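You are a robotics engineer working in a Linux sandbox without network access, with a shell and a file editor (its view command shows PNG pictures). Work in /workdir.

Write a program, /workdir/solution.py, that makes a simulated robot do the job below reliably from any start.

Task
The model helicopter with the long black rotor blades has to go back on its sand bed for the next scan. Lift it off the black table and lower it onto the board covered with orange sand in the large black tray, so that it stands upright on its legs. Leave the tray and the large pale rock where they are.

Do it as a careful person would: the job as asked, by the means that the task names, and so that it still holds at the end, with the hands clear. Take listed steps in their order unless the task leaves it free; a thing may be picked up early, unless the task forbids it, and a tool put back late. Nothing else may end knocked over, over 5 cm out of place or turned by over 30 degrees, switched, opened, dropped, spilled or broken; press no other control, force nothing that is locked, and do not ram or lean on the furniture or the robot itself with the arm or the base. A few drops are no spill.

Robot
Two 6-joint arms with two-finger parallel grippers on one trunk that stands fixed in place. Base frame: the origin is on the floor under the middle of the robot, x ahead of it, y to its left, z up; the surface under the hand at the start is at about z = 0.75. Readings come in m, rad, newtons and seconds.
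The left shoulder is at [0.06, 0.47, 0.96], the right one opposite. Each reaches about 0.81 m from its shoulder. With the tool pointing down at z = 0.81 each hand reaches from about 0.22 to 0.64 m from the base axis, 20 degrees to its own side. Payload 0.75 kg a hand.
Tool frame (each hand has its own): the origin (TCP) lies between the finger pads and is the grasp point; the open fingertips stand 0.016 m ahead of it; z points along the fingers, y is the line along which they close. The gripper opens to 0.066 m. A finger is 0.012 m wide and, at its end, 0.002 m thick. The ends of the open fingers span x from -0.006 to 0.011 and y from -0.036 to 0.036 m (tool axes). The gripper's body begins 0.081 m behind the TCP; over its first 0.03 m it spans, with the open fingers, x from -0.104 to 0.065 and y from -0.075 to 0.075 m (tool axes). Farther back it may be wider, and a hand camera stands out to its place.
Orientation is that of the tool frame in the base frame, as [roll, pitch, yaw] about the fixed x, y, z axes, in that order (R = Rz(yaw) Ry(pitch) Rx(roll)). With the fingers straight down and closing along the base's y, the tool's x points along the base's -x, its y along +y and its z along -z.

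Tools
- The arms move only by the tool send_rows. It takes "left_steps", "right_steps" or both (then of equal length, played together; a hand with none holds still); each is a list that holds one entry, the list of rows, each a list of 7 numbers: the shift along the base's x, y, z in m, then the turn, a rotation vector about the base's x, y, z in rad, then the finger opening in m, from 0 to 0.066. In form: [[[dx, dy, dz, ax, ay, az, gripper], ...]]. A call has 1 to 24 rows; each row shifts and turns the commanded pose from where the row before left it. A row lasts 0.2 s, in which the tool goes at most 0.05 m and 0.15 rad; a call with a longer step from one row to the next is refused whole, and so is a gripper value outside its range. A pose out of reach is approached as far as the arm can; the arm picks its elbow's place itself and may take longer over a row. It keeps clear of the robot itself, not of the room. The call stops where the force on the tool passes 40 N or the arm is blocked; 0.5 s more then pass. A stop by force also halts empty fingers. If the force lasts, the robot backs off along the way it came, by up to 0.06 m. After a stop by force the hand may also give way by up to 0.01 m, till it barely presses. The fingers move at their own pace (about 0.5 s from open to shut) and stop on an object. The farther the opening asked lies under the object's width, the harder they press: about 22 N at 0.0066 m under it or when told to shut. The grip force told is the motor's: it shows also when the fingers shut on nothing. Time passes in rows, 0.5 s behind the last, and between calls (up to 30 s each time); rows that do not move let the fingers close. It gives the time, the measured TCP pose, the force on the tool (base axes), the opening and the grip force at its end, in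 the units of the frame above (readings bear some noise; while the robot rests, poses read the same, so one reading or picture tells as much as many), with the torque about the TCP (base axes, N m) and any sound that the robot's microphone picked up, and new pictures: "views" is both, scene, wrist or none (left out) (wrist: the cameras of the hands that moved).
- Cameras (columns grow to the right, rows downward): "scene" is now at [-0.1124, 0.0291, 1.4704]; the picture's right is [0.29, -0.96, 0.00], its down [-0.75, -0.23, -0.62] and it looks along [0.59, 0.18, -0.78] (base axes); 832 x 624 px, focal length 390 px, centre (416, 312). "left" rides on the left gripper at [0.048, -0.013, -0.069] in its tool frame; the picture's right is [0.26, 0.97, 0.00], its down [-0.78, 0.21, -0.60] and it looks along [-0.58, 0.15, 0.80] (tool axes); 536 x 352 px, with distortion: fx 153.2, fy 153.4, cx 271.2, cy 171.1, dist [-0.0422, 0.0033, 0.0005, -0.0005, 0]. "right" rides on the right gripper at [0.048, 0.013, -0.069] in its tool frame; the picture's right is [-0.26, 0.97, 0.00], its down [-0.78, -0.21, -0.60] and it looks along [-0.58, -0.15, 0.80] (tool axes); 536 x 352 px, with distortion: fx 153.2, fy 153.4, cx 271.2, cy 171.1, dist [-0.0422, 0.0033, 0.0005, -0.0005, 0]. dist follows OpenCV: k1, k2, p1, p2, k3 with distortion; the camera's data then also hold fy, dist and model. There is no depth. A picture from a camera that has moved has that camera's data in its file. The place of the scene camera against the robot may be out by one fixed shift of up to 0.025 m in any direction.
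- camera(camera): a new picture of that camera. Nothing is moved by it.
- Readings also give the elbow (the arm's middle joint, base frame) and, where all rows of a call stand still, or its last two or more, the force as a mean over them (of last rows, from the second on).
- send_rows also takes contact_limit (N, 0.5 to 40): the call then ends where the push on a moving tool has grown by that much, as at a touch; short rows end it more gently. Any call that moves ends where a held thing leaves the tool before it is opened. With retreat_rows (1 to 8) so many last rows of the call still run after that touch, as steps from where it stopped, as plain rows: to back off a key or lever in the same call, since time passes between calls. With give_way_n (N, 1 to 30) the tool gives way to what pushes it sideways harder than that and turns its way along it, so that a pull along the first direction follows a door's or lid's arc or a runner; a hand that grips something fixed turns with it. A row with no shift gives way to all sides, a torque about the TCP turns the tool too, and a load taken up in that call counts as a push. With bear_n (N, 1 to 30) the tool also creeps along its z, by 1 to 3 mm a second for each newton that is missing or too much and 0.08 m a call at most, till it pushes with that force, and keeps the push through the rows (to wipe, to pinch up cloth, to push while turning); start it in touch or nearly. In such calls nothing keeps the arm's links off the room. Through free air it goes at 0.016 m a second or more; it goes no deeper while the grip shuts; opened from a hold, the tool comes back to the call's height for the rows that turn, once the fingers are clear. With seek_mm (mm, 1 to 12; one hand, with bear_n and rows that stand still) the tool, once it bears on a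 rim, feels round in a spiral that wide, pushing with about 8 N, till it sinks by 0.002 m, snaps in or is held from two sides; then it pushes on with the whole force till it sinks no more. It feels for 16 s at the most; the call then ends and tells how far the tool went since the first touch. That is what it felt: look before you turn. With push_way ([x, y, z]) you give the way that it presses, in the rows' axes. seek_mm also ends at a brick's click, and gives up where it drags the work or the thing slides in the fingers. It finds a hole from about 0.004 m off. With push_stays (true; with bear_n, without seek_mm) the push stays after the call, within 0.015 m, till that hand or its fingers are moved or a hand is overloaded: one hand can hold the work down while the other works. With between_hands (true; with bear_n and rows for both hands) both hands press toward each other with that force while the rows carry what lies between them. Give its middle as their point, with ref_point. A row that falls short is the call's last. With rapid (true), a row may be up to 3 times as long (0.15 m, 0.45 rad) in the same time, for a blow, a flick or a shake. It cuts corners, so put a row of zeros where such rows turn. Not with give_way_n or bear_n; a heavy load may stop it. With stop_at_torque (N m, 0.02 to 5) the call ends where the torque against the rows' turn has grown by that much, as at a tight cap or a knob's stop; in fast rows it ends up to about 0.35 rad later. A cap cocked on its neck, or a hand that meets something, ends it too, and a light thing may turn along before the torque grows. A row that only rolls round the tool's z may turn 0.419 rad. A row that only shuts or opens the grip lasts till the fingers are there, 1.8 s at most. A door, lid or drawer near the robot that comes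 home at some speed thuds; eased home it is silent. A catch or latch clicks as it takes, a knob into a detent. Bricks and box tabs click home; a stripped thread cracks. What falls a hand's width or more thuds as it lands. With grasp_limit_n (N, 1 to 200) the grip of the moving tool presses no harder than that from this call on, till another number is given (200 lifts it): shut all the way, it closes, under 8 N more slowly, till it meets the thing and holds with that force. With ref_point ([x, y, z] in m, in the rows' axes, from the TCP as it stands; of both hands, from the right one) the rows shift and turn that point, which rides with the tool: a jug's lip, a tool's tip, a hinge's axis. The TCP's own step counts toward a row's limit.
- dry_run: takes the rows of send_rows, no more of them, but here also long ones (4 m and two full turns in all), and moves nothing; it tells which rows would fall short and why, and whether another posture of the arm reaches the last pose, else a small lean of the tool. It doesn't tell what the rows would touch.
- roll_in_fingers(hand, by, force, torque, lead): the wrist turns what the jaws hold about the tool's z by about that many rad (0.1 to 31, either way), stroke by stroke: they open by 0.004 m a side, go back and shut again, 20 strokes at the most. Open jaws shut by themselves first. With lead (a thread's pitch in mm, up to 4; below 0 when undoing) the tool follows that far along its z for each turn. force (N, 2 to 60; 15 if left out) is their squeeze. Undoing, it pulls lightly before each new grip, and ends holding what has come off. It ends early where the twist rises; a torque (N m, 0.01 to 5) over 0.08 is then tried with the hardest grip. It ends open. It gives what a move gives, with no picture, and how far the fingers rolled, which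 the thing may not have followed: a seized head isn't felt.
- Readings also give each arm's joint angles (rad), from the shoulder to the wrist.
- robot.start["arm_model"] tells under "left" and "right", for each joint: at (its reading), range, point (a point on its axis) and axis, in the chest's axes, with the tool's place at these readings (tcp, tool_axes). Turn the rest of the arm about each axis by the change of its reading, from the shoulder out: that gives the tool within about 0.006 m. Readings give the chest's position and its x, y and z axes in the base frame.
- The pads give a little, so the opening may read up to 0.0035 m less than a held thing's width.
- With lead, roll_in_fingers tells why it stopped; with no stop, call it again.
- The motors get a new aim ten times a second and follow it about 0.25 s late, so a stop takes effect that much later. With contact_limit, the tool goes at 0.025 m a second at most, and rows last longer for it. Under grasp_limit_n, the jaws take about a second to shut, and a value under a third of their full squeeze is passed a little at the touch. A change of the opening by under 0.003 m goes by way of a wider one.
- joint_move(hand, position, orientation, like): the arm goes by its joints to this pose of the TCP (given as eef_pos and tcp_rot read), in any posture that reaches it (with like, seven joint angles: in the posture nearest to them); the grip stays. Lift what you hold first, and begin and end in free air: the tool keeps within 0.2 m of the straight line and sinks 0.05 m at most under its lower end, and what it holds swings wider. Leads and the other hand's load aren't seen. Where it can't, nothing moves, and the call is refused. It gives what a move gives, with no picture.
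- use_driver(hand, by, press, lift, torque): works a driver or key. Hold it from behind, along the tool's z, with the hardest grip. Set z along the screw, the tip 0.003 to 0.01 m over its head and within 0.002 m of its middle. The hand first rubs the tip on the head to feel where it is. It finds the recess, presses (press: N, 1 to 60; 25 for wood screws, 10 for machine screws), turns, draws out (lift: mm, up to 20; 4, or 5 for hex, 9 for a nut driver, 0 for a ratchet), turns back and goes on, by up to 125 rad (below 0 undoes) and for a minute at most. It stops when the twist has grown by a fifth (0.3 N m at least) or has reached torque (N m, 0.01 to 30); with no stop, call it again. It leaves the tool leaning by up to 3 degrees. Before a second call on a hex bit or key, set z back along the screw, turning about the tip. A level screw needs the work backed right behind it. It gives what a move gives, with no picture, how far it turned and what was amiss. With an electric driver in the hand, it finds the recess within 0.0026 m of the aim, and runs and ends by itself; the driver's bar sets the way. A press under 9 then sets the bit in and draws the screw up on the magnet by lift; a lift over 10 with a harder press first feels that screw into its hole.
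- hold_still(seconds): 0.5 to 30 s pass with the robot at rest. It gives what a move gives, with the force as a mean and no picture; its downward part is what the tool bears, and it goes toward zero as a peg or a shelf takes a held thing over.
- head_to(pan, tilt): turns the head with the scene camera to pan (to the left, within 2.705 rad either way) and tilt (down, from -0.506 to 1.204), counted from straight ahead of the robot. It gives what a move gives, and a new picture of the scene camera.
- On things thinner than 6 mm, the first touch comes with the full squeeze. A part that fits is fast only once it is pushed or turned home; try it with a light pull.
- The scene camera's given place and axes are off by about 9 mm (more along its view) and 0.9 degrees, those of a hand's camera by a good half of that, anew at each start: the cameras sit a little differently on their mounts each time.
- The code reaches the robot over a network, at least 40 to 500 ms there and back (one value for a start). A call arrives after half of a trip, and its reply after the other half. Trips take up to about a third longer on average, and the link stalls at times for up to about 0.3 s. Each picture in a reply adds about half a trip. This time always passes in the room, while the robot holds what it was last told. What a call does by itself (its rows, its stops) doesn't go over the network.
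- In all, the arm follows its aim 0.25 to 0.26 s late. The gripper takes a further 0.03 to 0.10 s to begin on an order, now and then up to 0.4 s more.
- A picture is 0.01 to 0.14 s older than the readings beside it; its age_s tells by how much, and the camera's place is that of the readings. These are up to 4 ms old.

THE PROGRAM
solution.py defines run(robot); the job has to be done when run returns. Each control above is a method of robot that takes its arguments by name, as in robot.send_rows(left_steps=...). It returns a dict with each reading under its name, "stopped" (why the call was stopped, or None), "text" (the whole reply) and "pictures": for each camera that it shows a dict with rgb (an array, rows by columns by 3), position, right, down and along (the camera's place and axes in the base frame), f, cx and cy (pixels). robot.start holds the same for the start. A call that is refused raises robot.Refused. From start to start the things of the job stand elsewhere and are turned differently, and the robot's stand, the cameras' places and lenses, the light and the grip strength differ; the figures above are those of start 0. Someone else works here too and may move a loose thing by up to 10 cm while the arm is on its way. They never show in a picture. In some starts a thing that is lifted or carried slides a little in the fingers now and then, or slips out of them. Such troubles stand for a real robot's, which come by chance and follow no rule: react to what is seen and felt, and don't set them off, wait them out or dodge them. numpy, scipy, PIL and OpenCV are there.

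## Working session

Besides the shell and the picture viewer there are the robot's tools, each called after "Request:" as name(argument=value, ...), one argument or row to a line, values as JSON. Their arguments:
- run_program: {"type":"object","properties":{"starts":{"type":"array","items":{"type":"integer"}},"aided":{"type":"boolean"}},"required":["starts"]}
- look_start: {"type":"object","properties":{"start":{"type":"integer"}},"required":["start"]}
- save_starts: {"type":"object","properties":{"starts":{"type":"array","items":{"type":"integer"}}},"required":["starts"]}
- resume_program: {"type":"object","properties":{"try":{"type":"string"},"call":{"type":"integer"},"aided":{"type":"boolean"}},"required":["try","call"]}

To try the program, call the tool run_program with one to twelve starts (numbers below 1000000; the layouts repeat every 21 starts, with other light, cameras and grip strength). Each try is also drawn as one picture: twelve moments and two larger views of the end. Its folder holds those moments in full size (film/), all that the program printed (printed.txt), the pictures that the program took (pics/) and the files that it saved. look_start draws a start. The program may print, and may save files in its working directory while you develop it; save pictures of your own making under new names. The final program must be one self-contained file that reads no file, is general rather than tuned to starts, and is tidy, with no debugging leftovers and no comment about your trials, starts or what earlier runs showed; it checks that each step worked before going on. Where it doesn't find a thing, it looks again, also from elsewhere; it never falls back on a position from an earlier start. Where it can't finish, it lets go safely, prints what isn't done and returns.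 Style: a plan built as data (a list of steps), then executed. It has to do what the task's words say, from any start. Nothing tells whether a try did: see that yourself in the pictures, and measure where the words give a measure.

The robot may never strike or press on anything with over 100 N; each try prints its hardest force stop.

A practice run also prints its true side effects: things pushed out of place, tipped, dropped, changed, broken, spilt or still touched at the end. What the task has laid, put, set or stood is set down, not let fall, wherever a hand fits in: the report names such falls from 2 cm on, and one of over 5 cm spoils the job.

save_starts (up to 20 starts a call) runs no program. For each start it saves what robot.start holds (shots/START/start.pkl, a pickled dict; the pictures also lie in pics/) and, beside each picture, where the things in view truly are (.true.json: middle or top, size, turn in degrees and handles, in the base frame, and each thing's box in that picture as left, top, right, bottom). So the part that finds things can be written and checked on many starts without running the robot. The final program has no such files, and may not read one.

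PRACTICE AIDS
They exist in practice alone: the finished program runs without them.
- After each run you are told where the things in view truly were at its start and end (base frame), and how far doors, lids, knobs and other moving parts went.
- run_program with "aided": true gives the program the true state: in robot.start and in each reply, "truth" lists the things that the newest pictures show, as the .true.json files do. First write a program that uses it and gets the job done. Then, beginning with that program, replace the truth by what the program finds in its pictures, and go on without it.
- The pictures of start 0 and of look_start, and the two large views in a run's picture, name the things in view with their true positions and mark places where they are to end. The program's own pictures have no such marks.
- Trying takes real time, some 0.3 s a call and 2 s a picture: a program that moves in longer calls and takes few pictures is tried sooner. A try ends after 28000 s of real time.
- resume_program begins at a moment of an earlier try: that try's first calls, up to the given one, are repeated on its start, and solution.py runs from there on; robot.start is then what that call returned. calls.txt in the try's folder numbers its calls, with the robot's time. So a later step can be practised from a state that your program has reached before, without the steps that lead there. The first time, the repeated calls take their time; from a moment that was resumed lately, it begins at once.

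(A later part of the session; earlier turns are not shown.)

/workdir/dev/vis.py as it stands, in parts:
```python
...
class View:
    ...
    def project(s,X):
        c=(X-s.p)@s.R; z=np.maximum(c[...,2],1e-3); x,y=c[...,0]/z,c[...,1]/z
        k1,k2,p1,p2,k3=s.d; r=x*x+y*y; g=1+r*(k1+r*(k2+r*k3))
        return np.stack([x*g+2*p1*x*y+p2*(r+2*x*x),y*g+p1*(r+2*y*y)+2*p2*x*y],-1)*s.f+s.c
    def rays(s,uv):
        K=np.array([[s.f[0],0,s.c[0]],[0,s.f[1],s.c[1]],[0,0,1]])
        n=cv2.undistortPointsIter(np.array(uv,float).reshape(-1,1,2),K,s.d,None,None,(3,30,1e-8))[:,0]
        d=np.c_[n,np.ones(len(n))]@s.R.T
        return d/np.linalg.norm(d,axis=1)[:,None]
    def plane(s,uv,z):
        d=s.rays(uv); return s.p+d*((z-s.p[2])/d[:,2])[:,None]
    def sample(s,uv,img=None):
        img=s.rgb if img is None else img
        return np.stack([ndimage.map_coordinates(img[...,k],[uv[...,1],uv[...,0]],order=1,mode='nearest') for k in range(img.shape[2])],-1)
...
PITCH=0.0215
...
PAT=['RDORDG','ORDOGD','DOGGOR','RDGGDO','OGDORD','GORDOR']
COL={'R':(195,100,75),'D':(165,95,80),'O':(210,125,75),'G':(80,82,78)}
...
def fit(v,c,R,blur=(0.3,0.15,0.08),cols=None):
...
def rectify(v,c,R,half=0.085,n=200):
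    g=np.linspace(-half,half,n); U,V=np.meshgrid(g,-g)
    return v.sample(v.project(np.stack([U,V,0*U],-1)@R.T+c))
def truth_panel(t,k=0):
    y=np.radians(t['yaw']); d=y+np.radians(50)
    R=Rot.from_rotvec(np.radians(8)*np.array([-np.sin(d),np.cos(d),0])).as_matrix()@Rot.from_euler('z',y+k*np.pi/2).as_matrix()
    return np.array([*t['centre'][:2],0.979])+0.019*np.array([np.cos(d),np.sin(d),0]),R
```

View /workdir/pics/m.png

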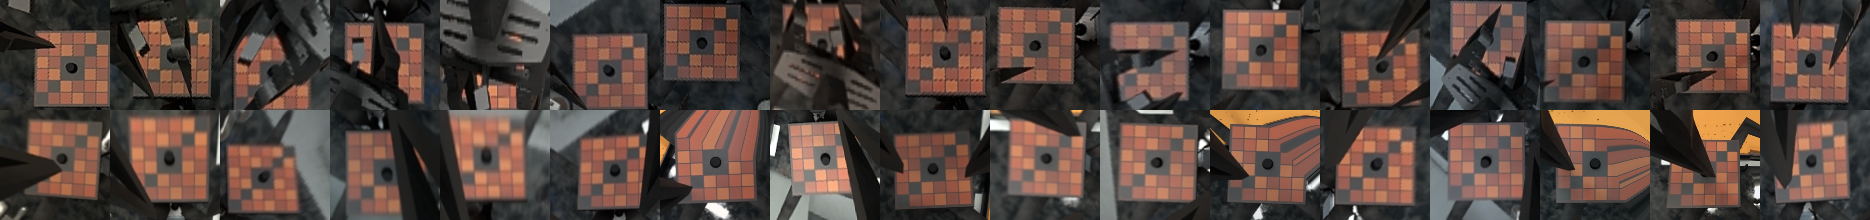

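```bash
cd /workdir; cat >> dev/vis.py <<'E'
def local(v,c,R,span=0.04):
    C=np.array([[COL[c] for c in r] for r in PAT],float).reshape(-1,3)
    g=np.arange(6)-2.5; U,V=np.meshgrid(g,-g); X=np.c_[U.ravel(),V.ravel(),0*U.ravel()]*PITCH
    X=np.r_[X,X*1.0]; X[36:][np.hypot(X[36:,0],X[36:,1])<PITCH]*=1.3; X=X[36:]
    s=np.arange(-span,span,0.003); D=np.stack(np.meshgrid(s,s,[0]),-1).reshape(-1,3)
    best=(-9,)
    for k in (0,2):
      for dy in (-0.08,0,0.08):
        Rk=R@Rot.from_euler('z',k*np.pi/2+dy).as_matrix()
        S=v.sample(v.project(c+D[:,None]+X@Rk.T))
        sc=0
        for a,b in ((S[...,0]-S[...,2],C[:,0]-C[:,2]),(S[...,1],C[:,1])):
            a=a-a.mean(1,keepdims=True); b=b-b.mean(); sc=sc+a@b/np.linalg.norm(b)/(np.linalg.norm(a,axis=1)+20)
        i=sc.argmax()
        if sc[i]>best[0]: best=(sc[i],c+D[i],Rk,k)
    return best
E
cat > dev/t3.py <<'E'
import sys; sys.path.insert(0,'dev')
from vis import *
import pickle,json,os
rows=[];cols=[]
def one(tag,p,t):
    c0,R0=truth_panel(t); v=View(p)
    sc,c,R,k=local(v,c0,R0); c,R,s2,e=fit(v,c,R)
    if s2<0.9: return
    H=Rot.from_euler('z',t['yaw'],degrees=True).as_matrix()
    n=H.T@R[:,2]
    rv=np.degrees(Rot.from_matrix(R0@R.T).as_rotvec())
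    # camera position in the true panel frame -> base
    pc=c0+R0@R.T@(v.p-c)
    print(tag,'k',k,'sc %.2f %.2f e %.1f'%(sc,s2,e),'dc',np.round((c-c0)*1e3,1),'rot',np.round(rv,1),'camerr',np.round((pc-v.p)*1e3,1),'dist %.3f'%np.linalg.norm(c-v.p),'camz %.3f'%v.p[2])
    rows.append((tag,v.p[2],pc[2]-c0[2]))
    if s2>0.97:
        g=np.arange(6)-2.5; U,V=np.meshgrid(g,-g); X=np.stack([U,V,0*U],-1)*PITCH; X[2:4,2:4]*=1.3
        cols.append(v.sample(v.project(X@R.T+c),cv2.GaussianBlur(v.rgb,(0,0),1)))
for cam in ('scene','left'):
  for s in sorted(int(x) for x in os.listdir('shots') if os.path.exists(f'shots/{x}/start.pkl')):
    d=pickle.load(open(f'shots/{s}/start.pkl','rb'))
    t=[t for t in json.load(open(f'shots/{s}/pics/000_scene.true.json'))['things'] if t['name']=='model helicopter'][0]
    one(f'{cam}{s}',d['pictures'][cam],t)
t={'centre':[0.489,0.311],'yaw':-89}
s,l=pickle.load(open('runs/002_start2/log.pkl','rb'))
for i in (2,3,4,5):
    for cam in ('scene','left'): one(f'run{cam}{i}',l[i][1]['pictures'][cam],t)
C=np.median(cols,0); print(len(cols)); print(np.round(C[...,0]),np.round(C[...,1]),np.round(C[...,2]),sep='\n')
E
python3 dev/t3.py
```

```text
scene0 k 2 sc 1.64 0.94 e 4.8 dc [-50.2 -13.5  11.4] rot [  -5.2   25.  -178. ] camerr [968.  377.4  13.2] dist 0.701 camz 1.470
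scene7 k 2 sc 1.66 0.97 e 5.3 dc [-34.6   0.8   4.9] rot [ 12.2 -20.9 178.1] camerr [1316.3  581.5  -24.3] dist 0.856 camz 1.476
scene8 k 2 sc 1.58 0.99 e 5.9 dc [-17.1 -38.7  10.6] rot [  24.3   -3.  -177.8] camerr [804.6 578.9  88. ] dist 0.732 camz 1.487
scene10 k 2 sc 1.67 0.95 e 7.4 dc [-36.3 -40.1  30.8] rot [ 22.  -13.8 178.1] camerr [1197.4  564.8 -133.4] dist 0.757 camz 1.463
scene11 k 2 sc 1.53 0.95 e 5.5 dc [  3.5 -23.1  11. ] rot [  16.7   18.7 -177. ] camerr [1042.1  399.2  127.3] dist 0.805 camz 1.495
scene13 k 2 sc 1.59 0.99 e 5.7 dc [-21.2 -26.2  22.8] rot [  21.6   13.4 -178. ] camerr [819.4 515.6 111.1] dist 0.715 camz 1.466
scene17 k 2 sc 1.54 0.97 e 7.6 dc [-23.3 -14.2  42.8] rot [  17.1   18.5 -177.9] camerr [925.2 448.5  89.2] dist 0.735 camz 1.484
left2 k 2 sc 1.65 0.93 e 5.6 dc [-1.6 -9.8  6.4] rot [ 15.4 -15.6 178.4] camerr [331.5  53.6 -31.1] dist 0.201 camz 1.109
left4 k 2 sc 1.73 0.95 e 5.3 dc [-21.   -5.5  -4.4] rot [ 26.7  10.1 177.5] camerr [543.  134.9 -81.4] dist 0.311 camz 1.166
left10 k 2 sc 1.61 0.92 e 4.6 dc [-10.8   2.4   6.3] rot [ 23.9 -13.  175.4] camerr [181.9  13.9 -28.4] dist 0.153 camz 1.120
left12 k 2 sc 1.61 0.97 e 5.0 dc [-12.1  -6.2   5.5] rot [  15.    19.9 -176.5] camerr [322.3  37.3  24.4] dist 0.235 camz 1.143
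left15 k 2 sc 1.56 0.97 e 6.6 dc [-11.2  -4.    2.5] rot [-25.4  -1.2 177.8] camerr [241.1  46.3  30.6] dist 0.173 camz 1.090
runscene2 k 2 sc 1.68 0.98 e 6.6 dc [-32.  -26.1  22.6] rot [ -19.7   14.7 -177. ] camerr [1264.5  479.3 -122.5] dist 0.790 camz 1.485
runleft2 k 2 sc 1.69 0.98 e 5.8 dc [ 3.5 -6.5 12.4] rot [ 14.4 -15.6 178.1] camerr [339.5 -16.2 -42.1] dist 0.261 camz 1.201
runscene3 k 2 sc 1.66 0.95 e 6.8 dc [-32.3 -26.4  23. ] rot [ -20.3   14.5 -177.2] camerr [1267.1  478.7 -127.7] dist 0.790 camz 1.485
runleft3 k 2 sc 1.67 0.92 e 6.2 dc [ 5.9 -6.4  2. ] rot [ 14.6 -16.2 178. ] camerr [196.1 -13.9 -20.4] dist 0.173 camz 1.129
6
[[174. 151. 185. 174. 151.  90.]
 [176. 164. 147. 184.  90. 151.]
 [140. 170.  78.  82. 188. 177.]
 [157. 134.  76.  85. 148. 189.]
 [173.  74. 142. 175. 168. 154.]
 [ 72. 176. 167. 146. 184. 177.]]
[[103.  97. 122. 106. 104.  90.]
 [115.  99.  92. 121.  90. 103.]
 [ 91. 112.  77.  81. 126. 111.]
 [ 92.  87.  76.  83. 101. 126.]
 [110.  74.  95. 118. 104. 101.]
 [ 74. 118. 101.  95. 122. 107.]]
[[78. 80. 85. 85. 89. 88.]
 [79. 76. 79. 87. 88. 90.]
 [77. 80. 75. 79. 93. 90.]
 [71. 72. 74. 81. 88. 94.]
 [78. 72. 81. 89. 87. 88.]
 [72. 84. 82. 85. 92. 86.]]
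```

```bash
cd /workdir; sed -i "s/^PAT=.*/PAT=[r[::-1] for r in ['RDORDG','ORDOGD','DOGGOR','RDGGDO','OGDORD','GORDOR'][::-1]]/" dev/vis.py; sed -i 's/if s2<0.9: return/if s2<0.6 or e>9: return/; s/if s2>0.97/if s2>0.95/' dev/t3.py; python3 dev/t3.py | head -44
```

```text
scene0 k 0 sc 1.64 0.94 e 4.8 dc [-50.6 -13.5  11.4] rot [-0.2 -1.2  0. ] camerr [ 41.1  14.8 -19.7] dist 0.701 camz 1.470
scene7 k 0 sc 1.66 0.97 e 5.3 dc [-35.4   0.4   5.2] rot [ 0.5 -0.1 -0.4] camerr [31.9 -0.8 -9.8] dist 0.855 camz 1.476
scene8 k 0 sc 1.58 0.99 e 5.9 dc [-17.2 -38.4  10.8] rot [-0.5 -0.3  0.4] camerr [ 16.4  39.2 -11.2] dist 0.732 camz 1.487
scene10 k 0 sc 1.67 0.95 e 7.4 dc [-35.6 -39.9  30. ] rot [ 0.  -0.7 -0. ] camerr [ 30.1  39.8 -36.6] dist 0.758 camz 1.463
scene11 k 0 sc 1.53 0.95 e 5.5 dc [  2.6 -23.1  11.6] rot [0.1 0.1 1.2] camerr [  4.    9.5 -10.8] dist 0.805 camz 1.495
scene12 k 0 sc 1.13 0.72 e 7.6 dc [-13.6   0.8  22. ] rot [ 0.1 -0.9 -0.5] camerr [  3.4   3.1 -31.7] dist 0.776 camz 1.489
scene13 k 0 sc 1.59 0.99 e 5.7 dc [-20.9 -25.4  22.4] rot [-1.3 -0.4 -0. ] camerr [ 17.6  36.2 -19.3] dist 0.716 camz 1.466
scene14 k 0 sc 1.38 0.79 e 6.2 dc [ -9.  -31.6  12. ] rot [ 1.   1.  -0.5] camerr [14.9 27.8 -7.7] dist 0.749 camz 1.471
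scene17 k 0 sc 1.54 0.97 e 7.4 dc [-23.4 -13.7  42.6] rot [-0.9 -0.6  0.1] camerr [ 19.3  19.9 -43.5] dist 0.735 camz 1.484
scene18 k 0 sc 1.48 0.89 e 8.1 dc [-9.3  4.3 -6.2] rot [ 0.1  0.  -0.5] camerr [ 7.4 -1.1  5.9] dist 0.783 camz 1.464
scene19 k 0 sc 1.44 0.83 e 6.8 dc [-41.3 -14.4  24.3] rot [ 0.1 -0.1  0.8] camerr [ 44.4   6.6 -25.6] dist 0.747 camz 1.465
left0 k 0 sc 1.22 0.77 e 5.2 dc [ -3.6 -19.6   1.5] rot [ 3.2 -2.1  3.8] camerr [  3.4  -0.1 -12.1] dist 0.263 camz 1.190
left2 k 0 sc 1.65 0.93 e 5.8 dc [ -1.8 -10.1   6.4] rot [ 0.1  2.6 -0.1] camerr [ 7.6 10.   0.5] dist 0.201 camz 1.109
left4 k 0 sc 1.73 0.95 e 5.2 dc [-21.1  -6.1  -4.2] rot [ 1.5 -1.9 -0.3] camerr [14.6  2.7 -5.2] dist 0.311 camz 1.166
left7 k 0 sc 1.58 0.79 e 7.6 dc [-13.1 -12.1  -5.3] rot [ 3.6 -1.4  1. ] camerr [ 8.3 -1.5  3. ] dist 0.242 camz 1.146
left10 k 0 sc 1.61 0.92 e 4.7 dc [-11.1   2.    6.4] rot [ 0.2 -1.9 -2.7] camerr [ 5.8  0.8 -8.8] dist 0.152 camz 1.120
left11 k 0 sc 1.28 0.84 e 6.0 dc [ -6.2 -11.2   2. ] rot [ 1.1 -0.4  3. ] camerr [ 4.4 -0.5 -3.1] dist 0.241 camz 1.170
left12 k 0 sc 1.61 0.97 e 4.9 dc [-12.5  -5.9   5.7] rot [-0.5 -0.6  1.7] camerr [11.9  2.2 -7.1] dist 0.235 camz 1.143
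left13 k 0 sc 1.43 0.76 e 6.7 dc [-6.   2.8  5.6] rot [-0.3  0.3  2.2] camerr [ 5.2 -2.6 -5.8] dist 0.143 camz 1.121
left14 k 0 sc 1.55 0.81 e 6.2 dc [-8.6 -6.4 10.7] rot [0.4 0.4 1.3] camerr [ 12.2   1.  -10.3] dist 0.282 camz 1.190
left15 k 0 sc 1.56 0.97 e 6.5 dc [-11.4  -3.5   2.6] rot [-0.1  0.2 -0.4] camerr [11.7  4.8 -2. ] dist 0.173 camz 1.090
left19 k 0 sc 1.00 0.62 e 8.1 dc [-1.   8.2  0.6] rot [-1.5  1.8 -3.5] camerr [2.4 6.4 6.3] dist 0.265 camz 1.175
runscene2 k 0 sc 1.68 0.98 e 6.5 dc [-31.4 -26.   21.9] rot [ 0.8 -0.3  1.3] camerr [ 34.8   6.6 -28.6] dist 0.791 camz 1.485
runleft2 k 0 sc 1.69 0.98 e 5.7 dc [ 3.  -6.8 12.5] rot [ 0.   3.2 -0.4] camerr [ 8.8  7.6 -4.2] dist 0.261 camz 1.201
runscene3 k 0 sc 1.66 0.95 e 6.8 dc [-31.7 -26.2  22.3] rot [ 0.8 -0.6  0.9] camerr [ 30.5  10.1 -32.6] dist 0.790 camz 1.485
runleft3 k 0 sc 1.67 0.92 e 6.2 dc [ 5.6 -6.8  1.9] rot [-0.4  3.2 -0.4] camerr [2.8 8.5 2.8] dist 0.173 camz 1.129
runleft4 k 0 sc 1.64 0.87 e 7.2 dc [-14.4 -23.2   8.9] rot [0.7 1.  3.2] camerr [15.7 11.8 -5.7] dist 0.204 camz 1.075
runscene5 k 0 sc 1.65 0.84 e 6.6 dc [-29.3 -25.1  20.1] rot [ 0.8 -0.4  1.1] camerr [ 30.9   8.  -27.6] dist 0.794 camz 1.485
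11
[[164. 174. 138. 158. 174.  72.]
 [144. 160. 167. 136.  71. 172.]
 [176. 140.  77.  72. 131. 157.]
 [163. 172.  74.  73. 166. 137.]
 [141.  74. 176. 139. 160. 175.]
 [ 71. 142. 160. 173. 142. 166.]]
[[ 97. 117.  90.  96. 114.  73.]
 [ 91.  96. 110.  87.  71. 107.]
 [111.  88.  70.  71.  83.  92.]
 [ 94. 108.  71.  71. 106.  86.]
 [ 86.  73. 108.  85.  92. 112.]
 [ 72.  88.  94. 110.  84.  91.]]
[[77. 85. 78. 78. 83. 72.]
 [78. 77. 82. 77. 71. 76.]
 [82. 78. 70. 67. 72. 73.]
```

```bash
cd /workdir; sed -i 's/^PITCH=.*/PITCH=0.022/; s/,0.979\])+0.019/,0.9753])+0.0185/' dev/vis.py; cat > dev/t4.py <<'E'
import sys; sys.path.insert(0,'dev')
from vis import *
import pickle,json,os
outs=[]
for s in (13,8):
    d=pickle.load(open(f'shots/{s}/start.pkl','rb'))
    t=[t for t in json.load(open(f'shots/{s}/pics/000_scene.true.json'))['things'] if t['name']=='model helicopter'][0]
    c0,R0=truth_panel(t); v=View(d['pictures']['scene'])
    sc,c,R,k=local(v,c0,R0); c,R,s2,e=fit(v,c,R)
    v.p=v.p+c0-c
    H=Rot.from_euler('z',t['yaw'],degrees=True).as_matrix()
    row=[]
    for cc,RR,half in ((c0-R0[:,2]*0.049,R0,0.3),(c0-R0[:,2]*0.079,R0,0.3),(np.array([*t['centre'][:2],0.755]),H,0.2)):
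        im=rectify(v,cc,RR,half,600); im=(255*(im/255)**0.5).astype('uint8')[...,::-1].copy()
        for x in np.arange(-half,half+1e-6,0.1):
            k=int((x+half)/half*300); cv2.line(im,(k,0),(k,599),(0,160,0),1); cv2.line(im,(0,k),(599,k),(0,160,0),1)
        row.append(im)
    outs.append(np.hstack(row))
cv2.imwrite('pics/m.png',np.vstack(outs))
E
python3 dev/t4.py
```

```text
(no output)
```

View /workdir/pics/m.png

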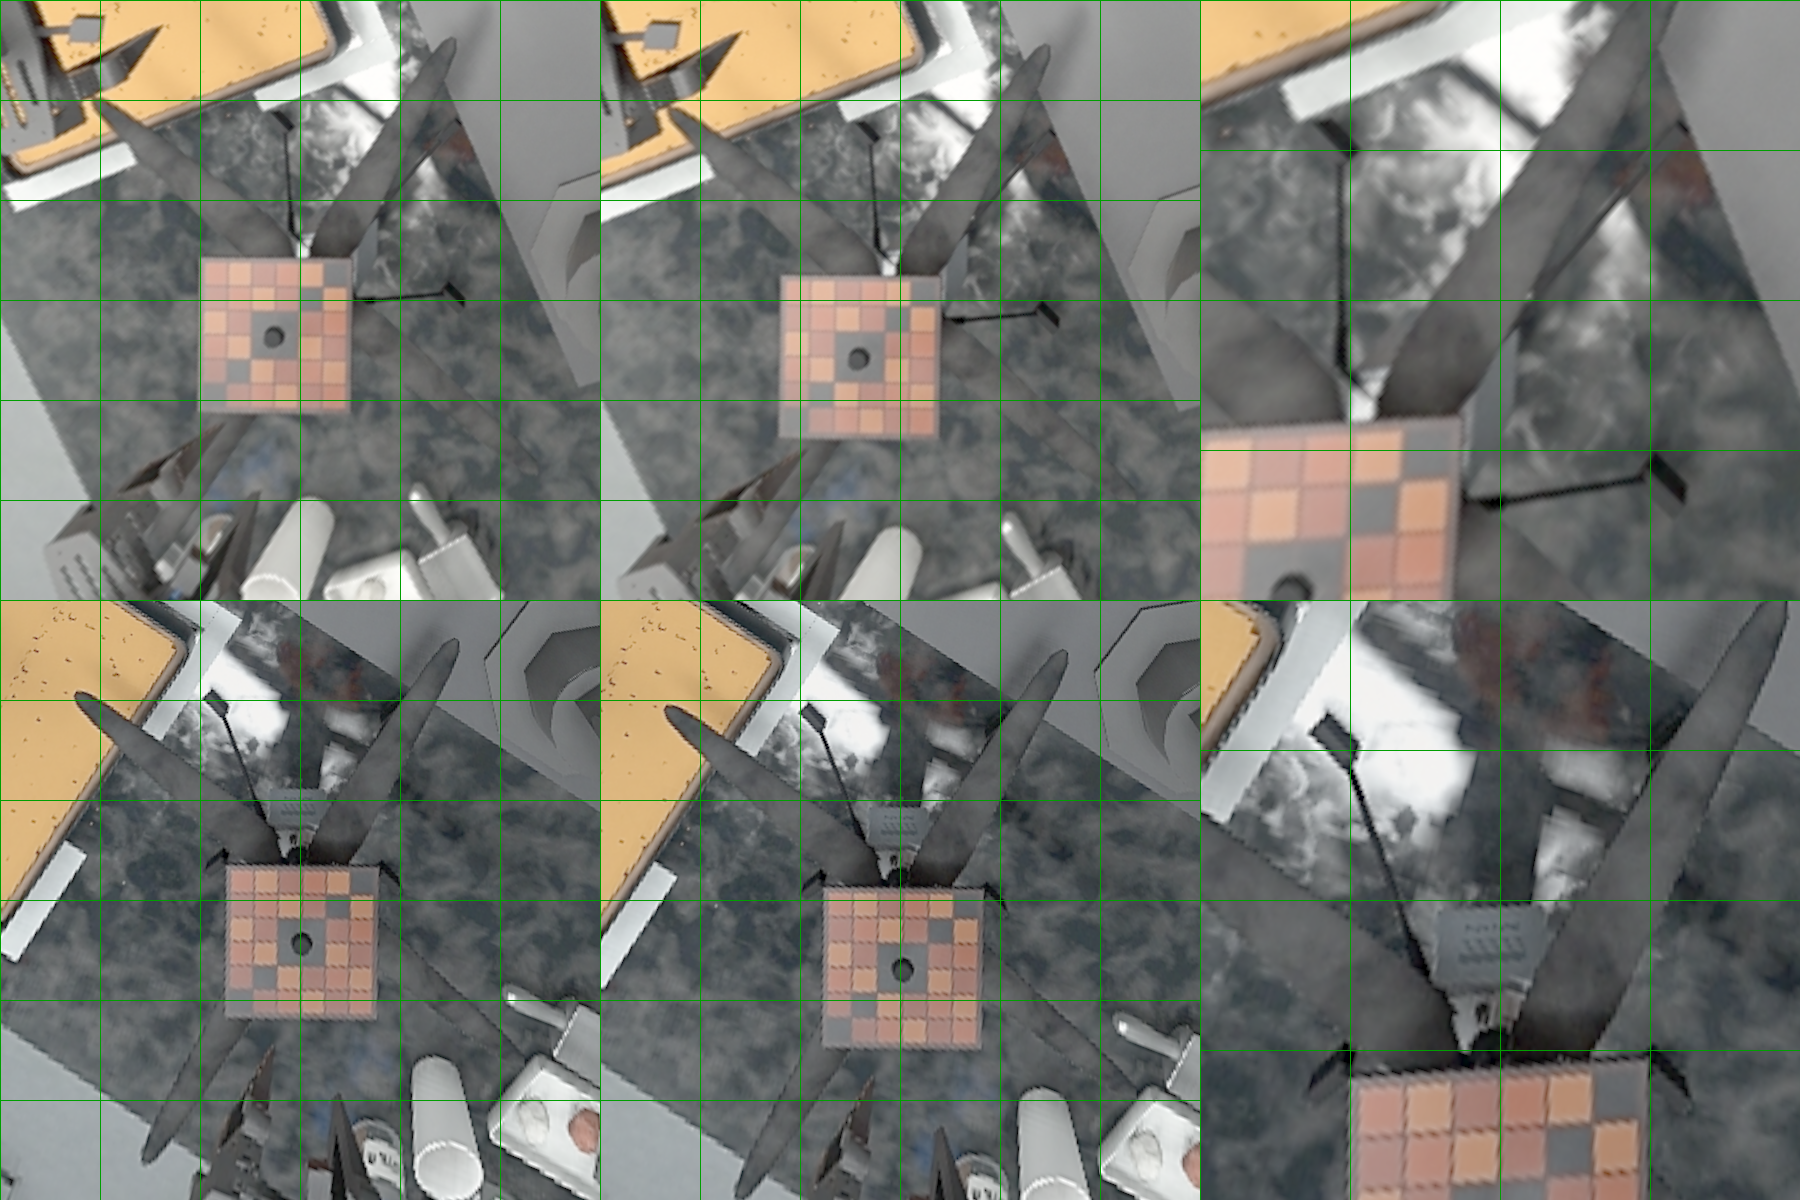

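```bash
cd /workdir; cat > dev/t5.py <<'E'
import sys; sys.path.insert(0,'dev')
from vis import *
import pickle,json,os
outs=[]
for s in sorted(int(x) for x in os.listdir('shots') if os.path.exists(f'shots/{x}/start.pkl')):
    d=pickle.load(open(f'shots/{s}/start.pkl','rb'))
    T={t['name']:t for c in ('left','right','scene') for t in json.load(open(f'shots/{s}/pics/000_{c}.true.json'))['things']}
    v=View(d['pictures']['scene']); hsv=cv2.cvtColor(cv2.GaussianBlur(d['pictures']['scene']['rgb'],(0,0),1),cv2.COLOR_RGB2HSV)
    m=((hsv[...,0]>=11)&(hsv[...,0]<=22)&(hsv[...,1]>115)&(hsv[...,2]>110)).astype('u1')
    m=cv2.morphologyEx(m,cv2.MORPH_OPEN,np.ones((3,3)))
    n,lab,st,_=cv2.connectedComponentsWithStats(m); k=1+st[1:,4].argmax()
    ys,xs=np.nonzero(lab==k); P=v.plane(np.c_[xs,ys],0.767)
    r=cv2.minAreaRect(P[:,:2].astype('f4')*1000)
    print(s,np.percentile(hsv[lab==k],[5,50,95],axis=0).T.ravel(),'err',np.round(np.array(r[0])-np.array(T['sandy wooden board']['top'][:2])*1e3),np.round(r[1]),round(r[2],1))
d=pickle.load(open('shots/0/start.pkl','rb')); v=View(d['pictures']['scene']); v.p+=[0.02,0.005,-0.005]
for n,b,t in (('cup',(270,224),(261,197)),('jar1',(296,198),(289,168)),('jar2',(309,179),(302,150)),('dish',(203,228),(203,220)),('scoop',(195,255),(195,250))):
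    B=v.plane([b],0.75)[0]; r=v.rays([t])[0]; k=(B-v.p)[:2]@r[:2]/(r[:2]@r[:2]); print(n,B,(v.p+k*r)[2])
E
python3 dev/t5.py
```

```text
0 [ 14.  15.  16. 162. 183. 186. 160. 219. 233.] err [-55.  -1.] [358. 433.] 89.7
2 [ 15.  17.  17. 147. 178. 183. 142. 217. 229.] err [ 10. -22.] [370. 495.] 88.7
4 [ 15.  16.  16. 153. 172. 174. 164. 226. 239.] err [  3. -22.] [360. 492.] 88.9
5 [ 15.  16.  16. 154. 172. 174. 160. 215. 228.] err [30.  6.] [361. 501.] 89.9
6 [ 15.  16.  16. 149. 167. 176. 174. 248. 255.] err [ 9. -8.] [359. 491.] 90.0
7 [ 15.  16.  16. 152. 169. 172. 158. 208. 216.] err [-4. 15.] [353. 484.] 89.4
8 [ 15.  16.  16. 151. 170. 173. 148. 181. 193.] err [  2. -24.] [348. 484.] 89.0
9 [ 13.  14.  15. 147. 185. 189. 134. 229. 248.] err [ -2. -10.] [498. 370.] 0.0
10 [ 14.  15.  15. 161. 177. 179. 171. 240. 242.] err [ 10. -30.] [370. 499.] 88.9
11 [ 13.  14.  15. 160. 184. 186. 135. 204. 224.] err [ 34. -13.] [359. 495.] 88.7
12 [ 15.  16.  16. 149. 166. 168. 158. 211. 224.] err [28. 13.] [360. 490.] 89.6
13 [ 15.  16.  16. 155. 173. 176. 159. 228. 242.] err [-16.  -7.] [359. 442.] 89.4
14 [ 15.  15.  16. 158. 176. 179. 156. 220. 233.] err [ 32. -28.] [368. 494.] 89.8
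15 [ 16.  16.  16. 148. 163. 165. 168. 211. 225.] err [-56.  -3.] [349. 392.] 89.1
17 [ 16.  16.  17. 154. 169. 171. 157. 200. 209.] err [29.  0.] [365. 503.] 88.8
18 [ 14.  15.  15. 166. 182. 184. 150. 224. 228.] err [11. 18.] [483. 355.] 0.3
19 [ 16.  17.  18. 138. 156. 169. 173. 229. 239.] err [-4. -3.] [360. 492.] 88.4
cup [0.6313 0.6883 0.75  ] 0.8395385547018747
jar1 [0.7632 0.6758 0.75  ] 0.8494022333566549
jar2 [0.8659 0.6838 0.75  ] 0.8480824312672687
dish [0.5605 0.8596 0.75  ] 0.7735827961538825
scoop [0.4605 0.8124 0.75  ] 0.7642480128272792
```

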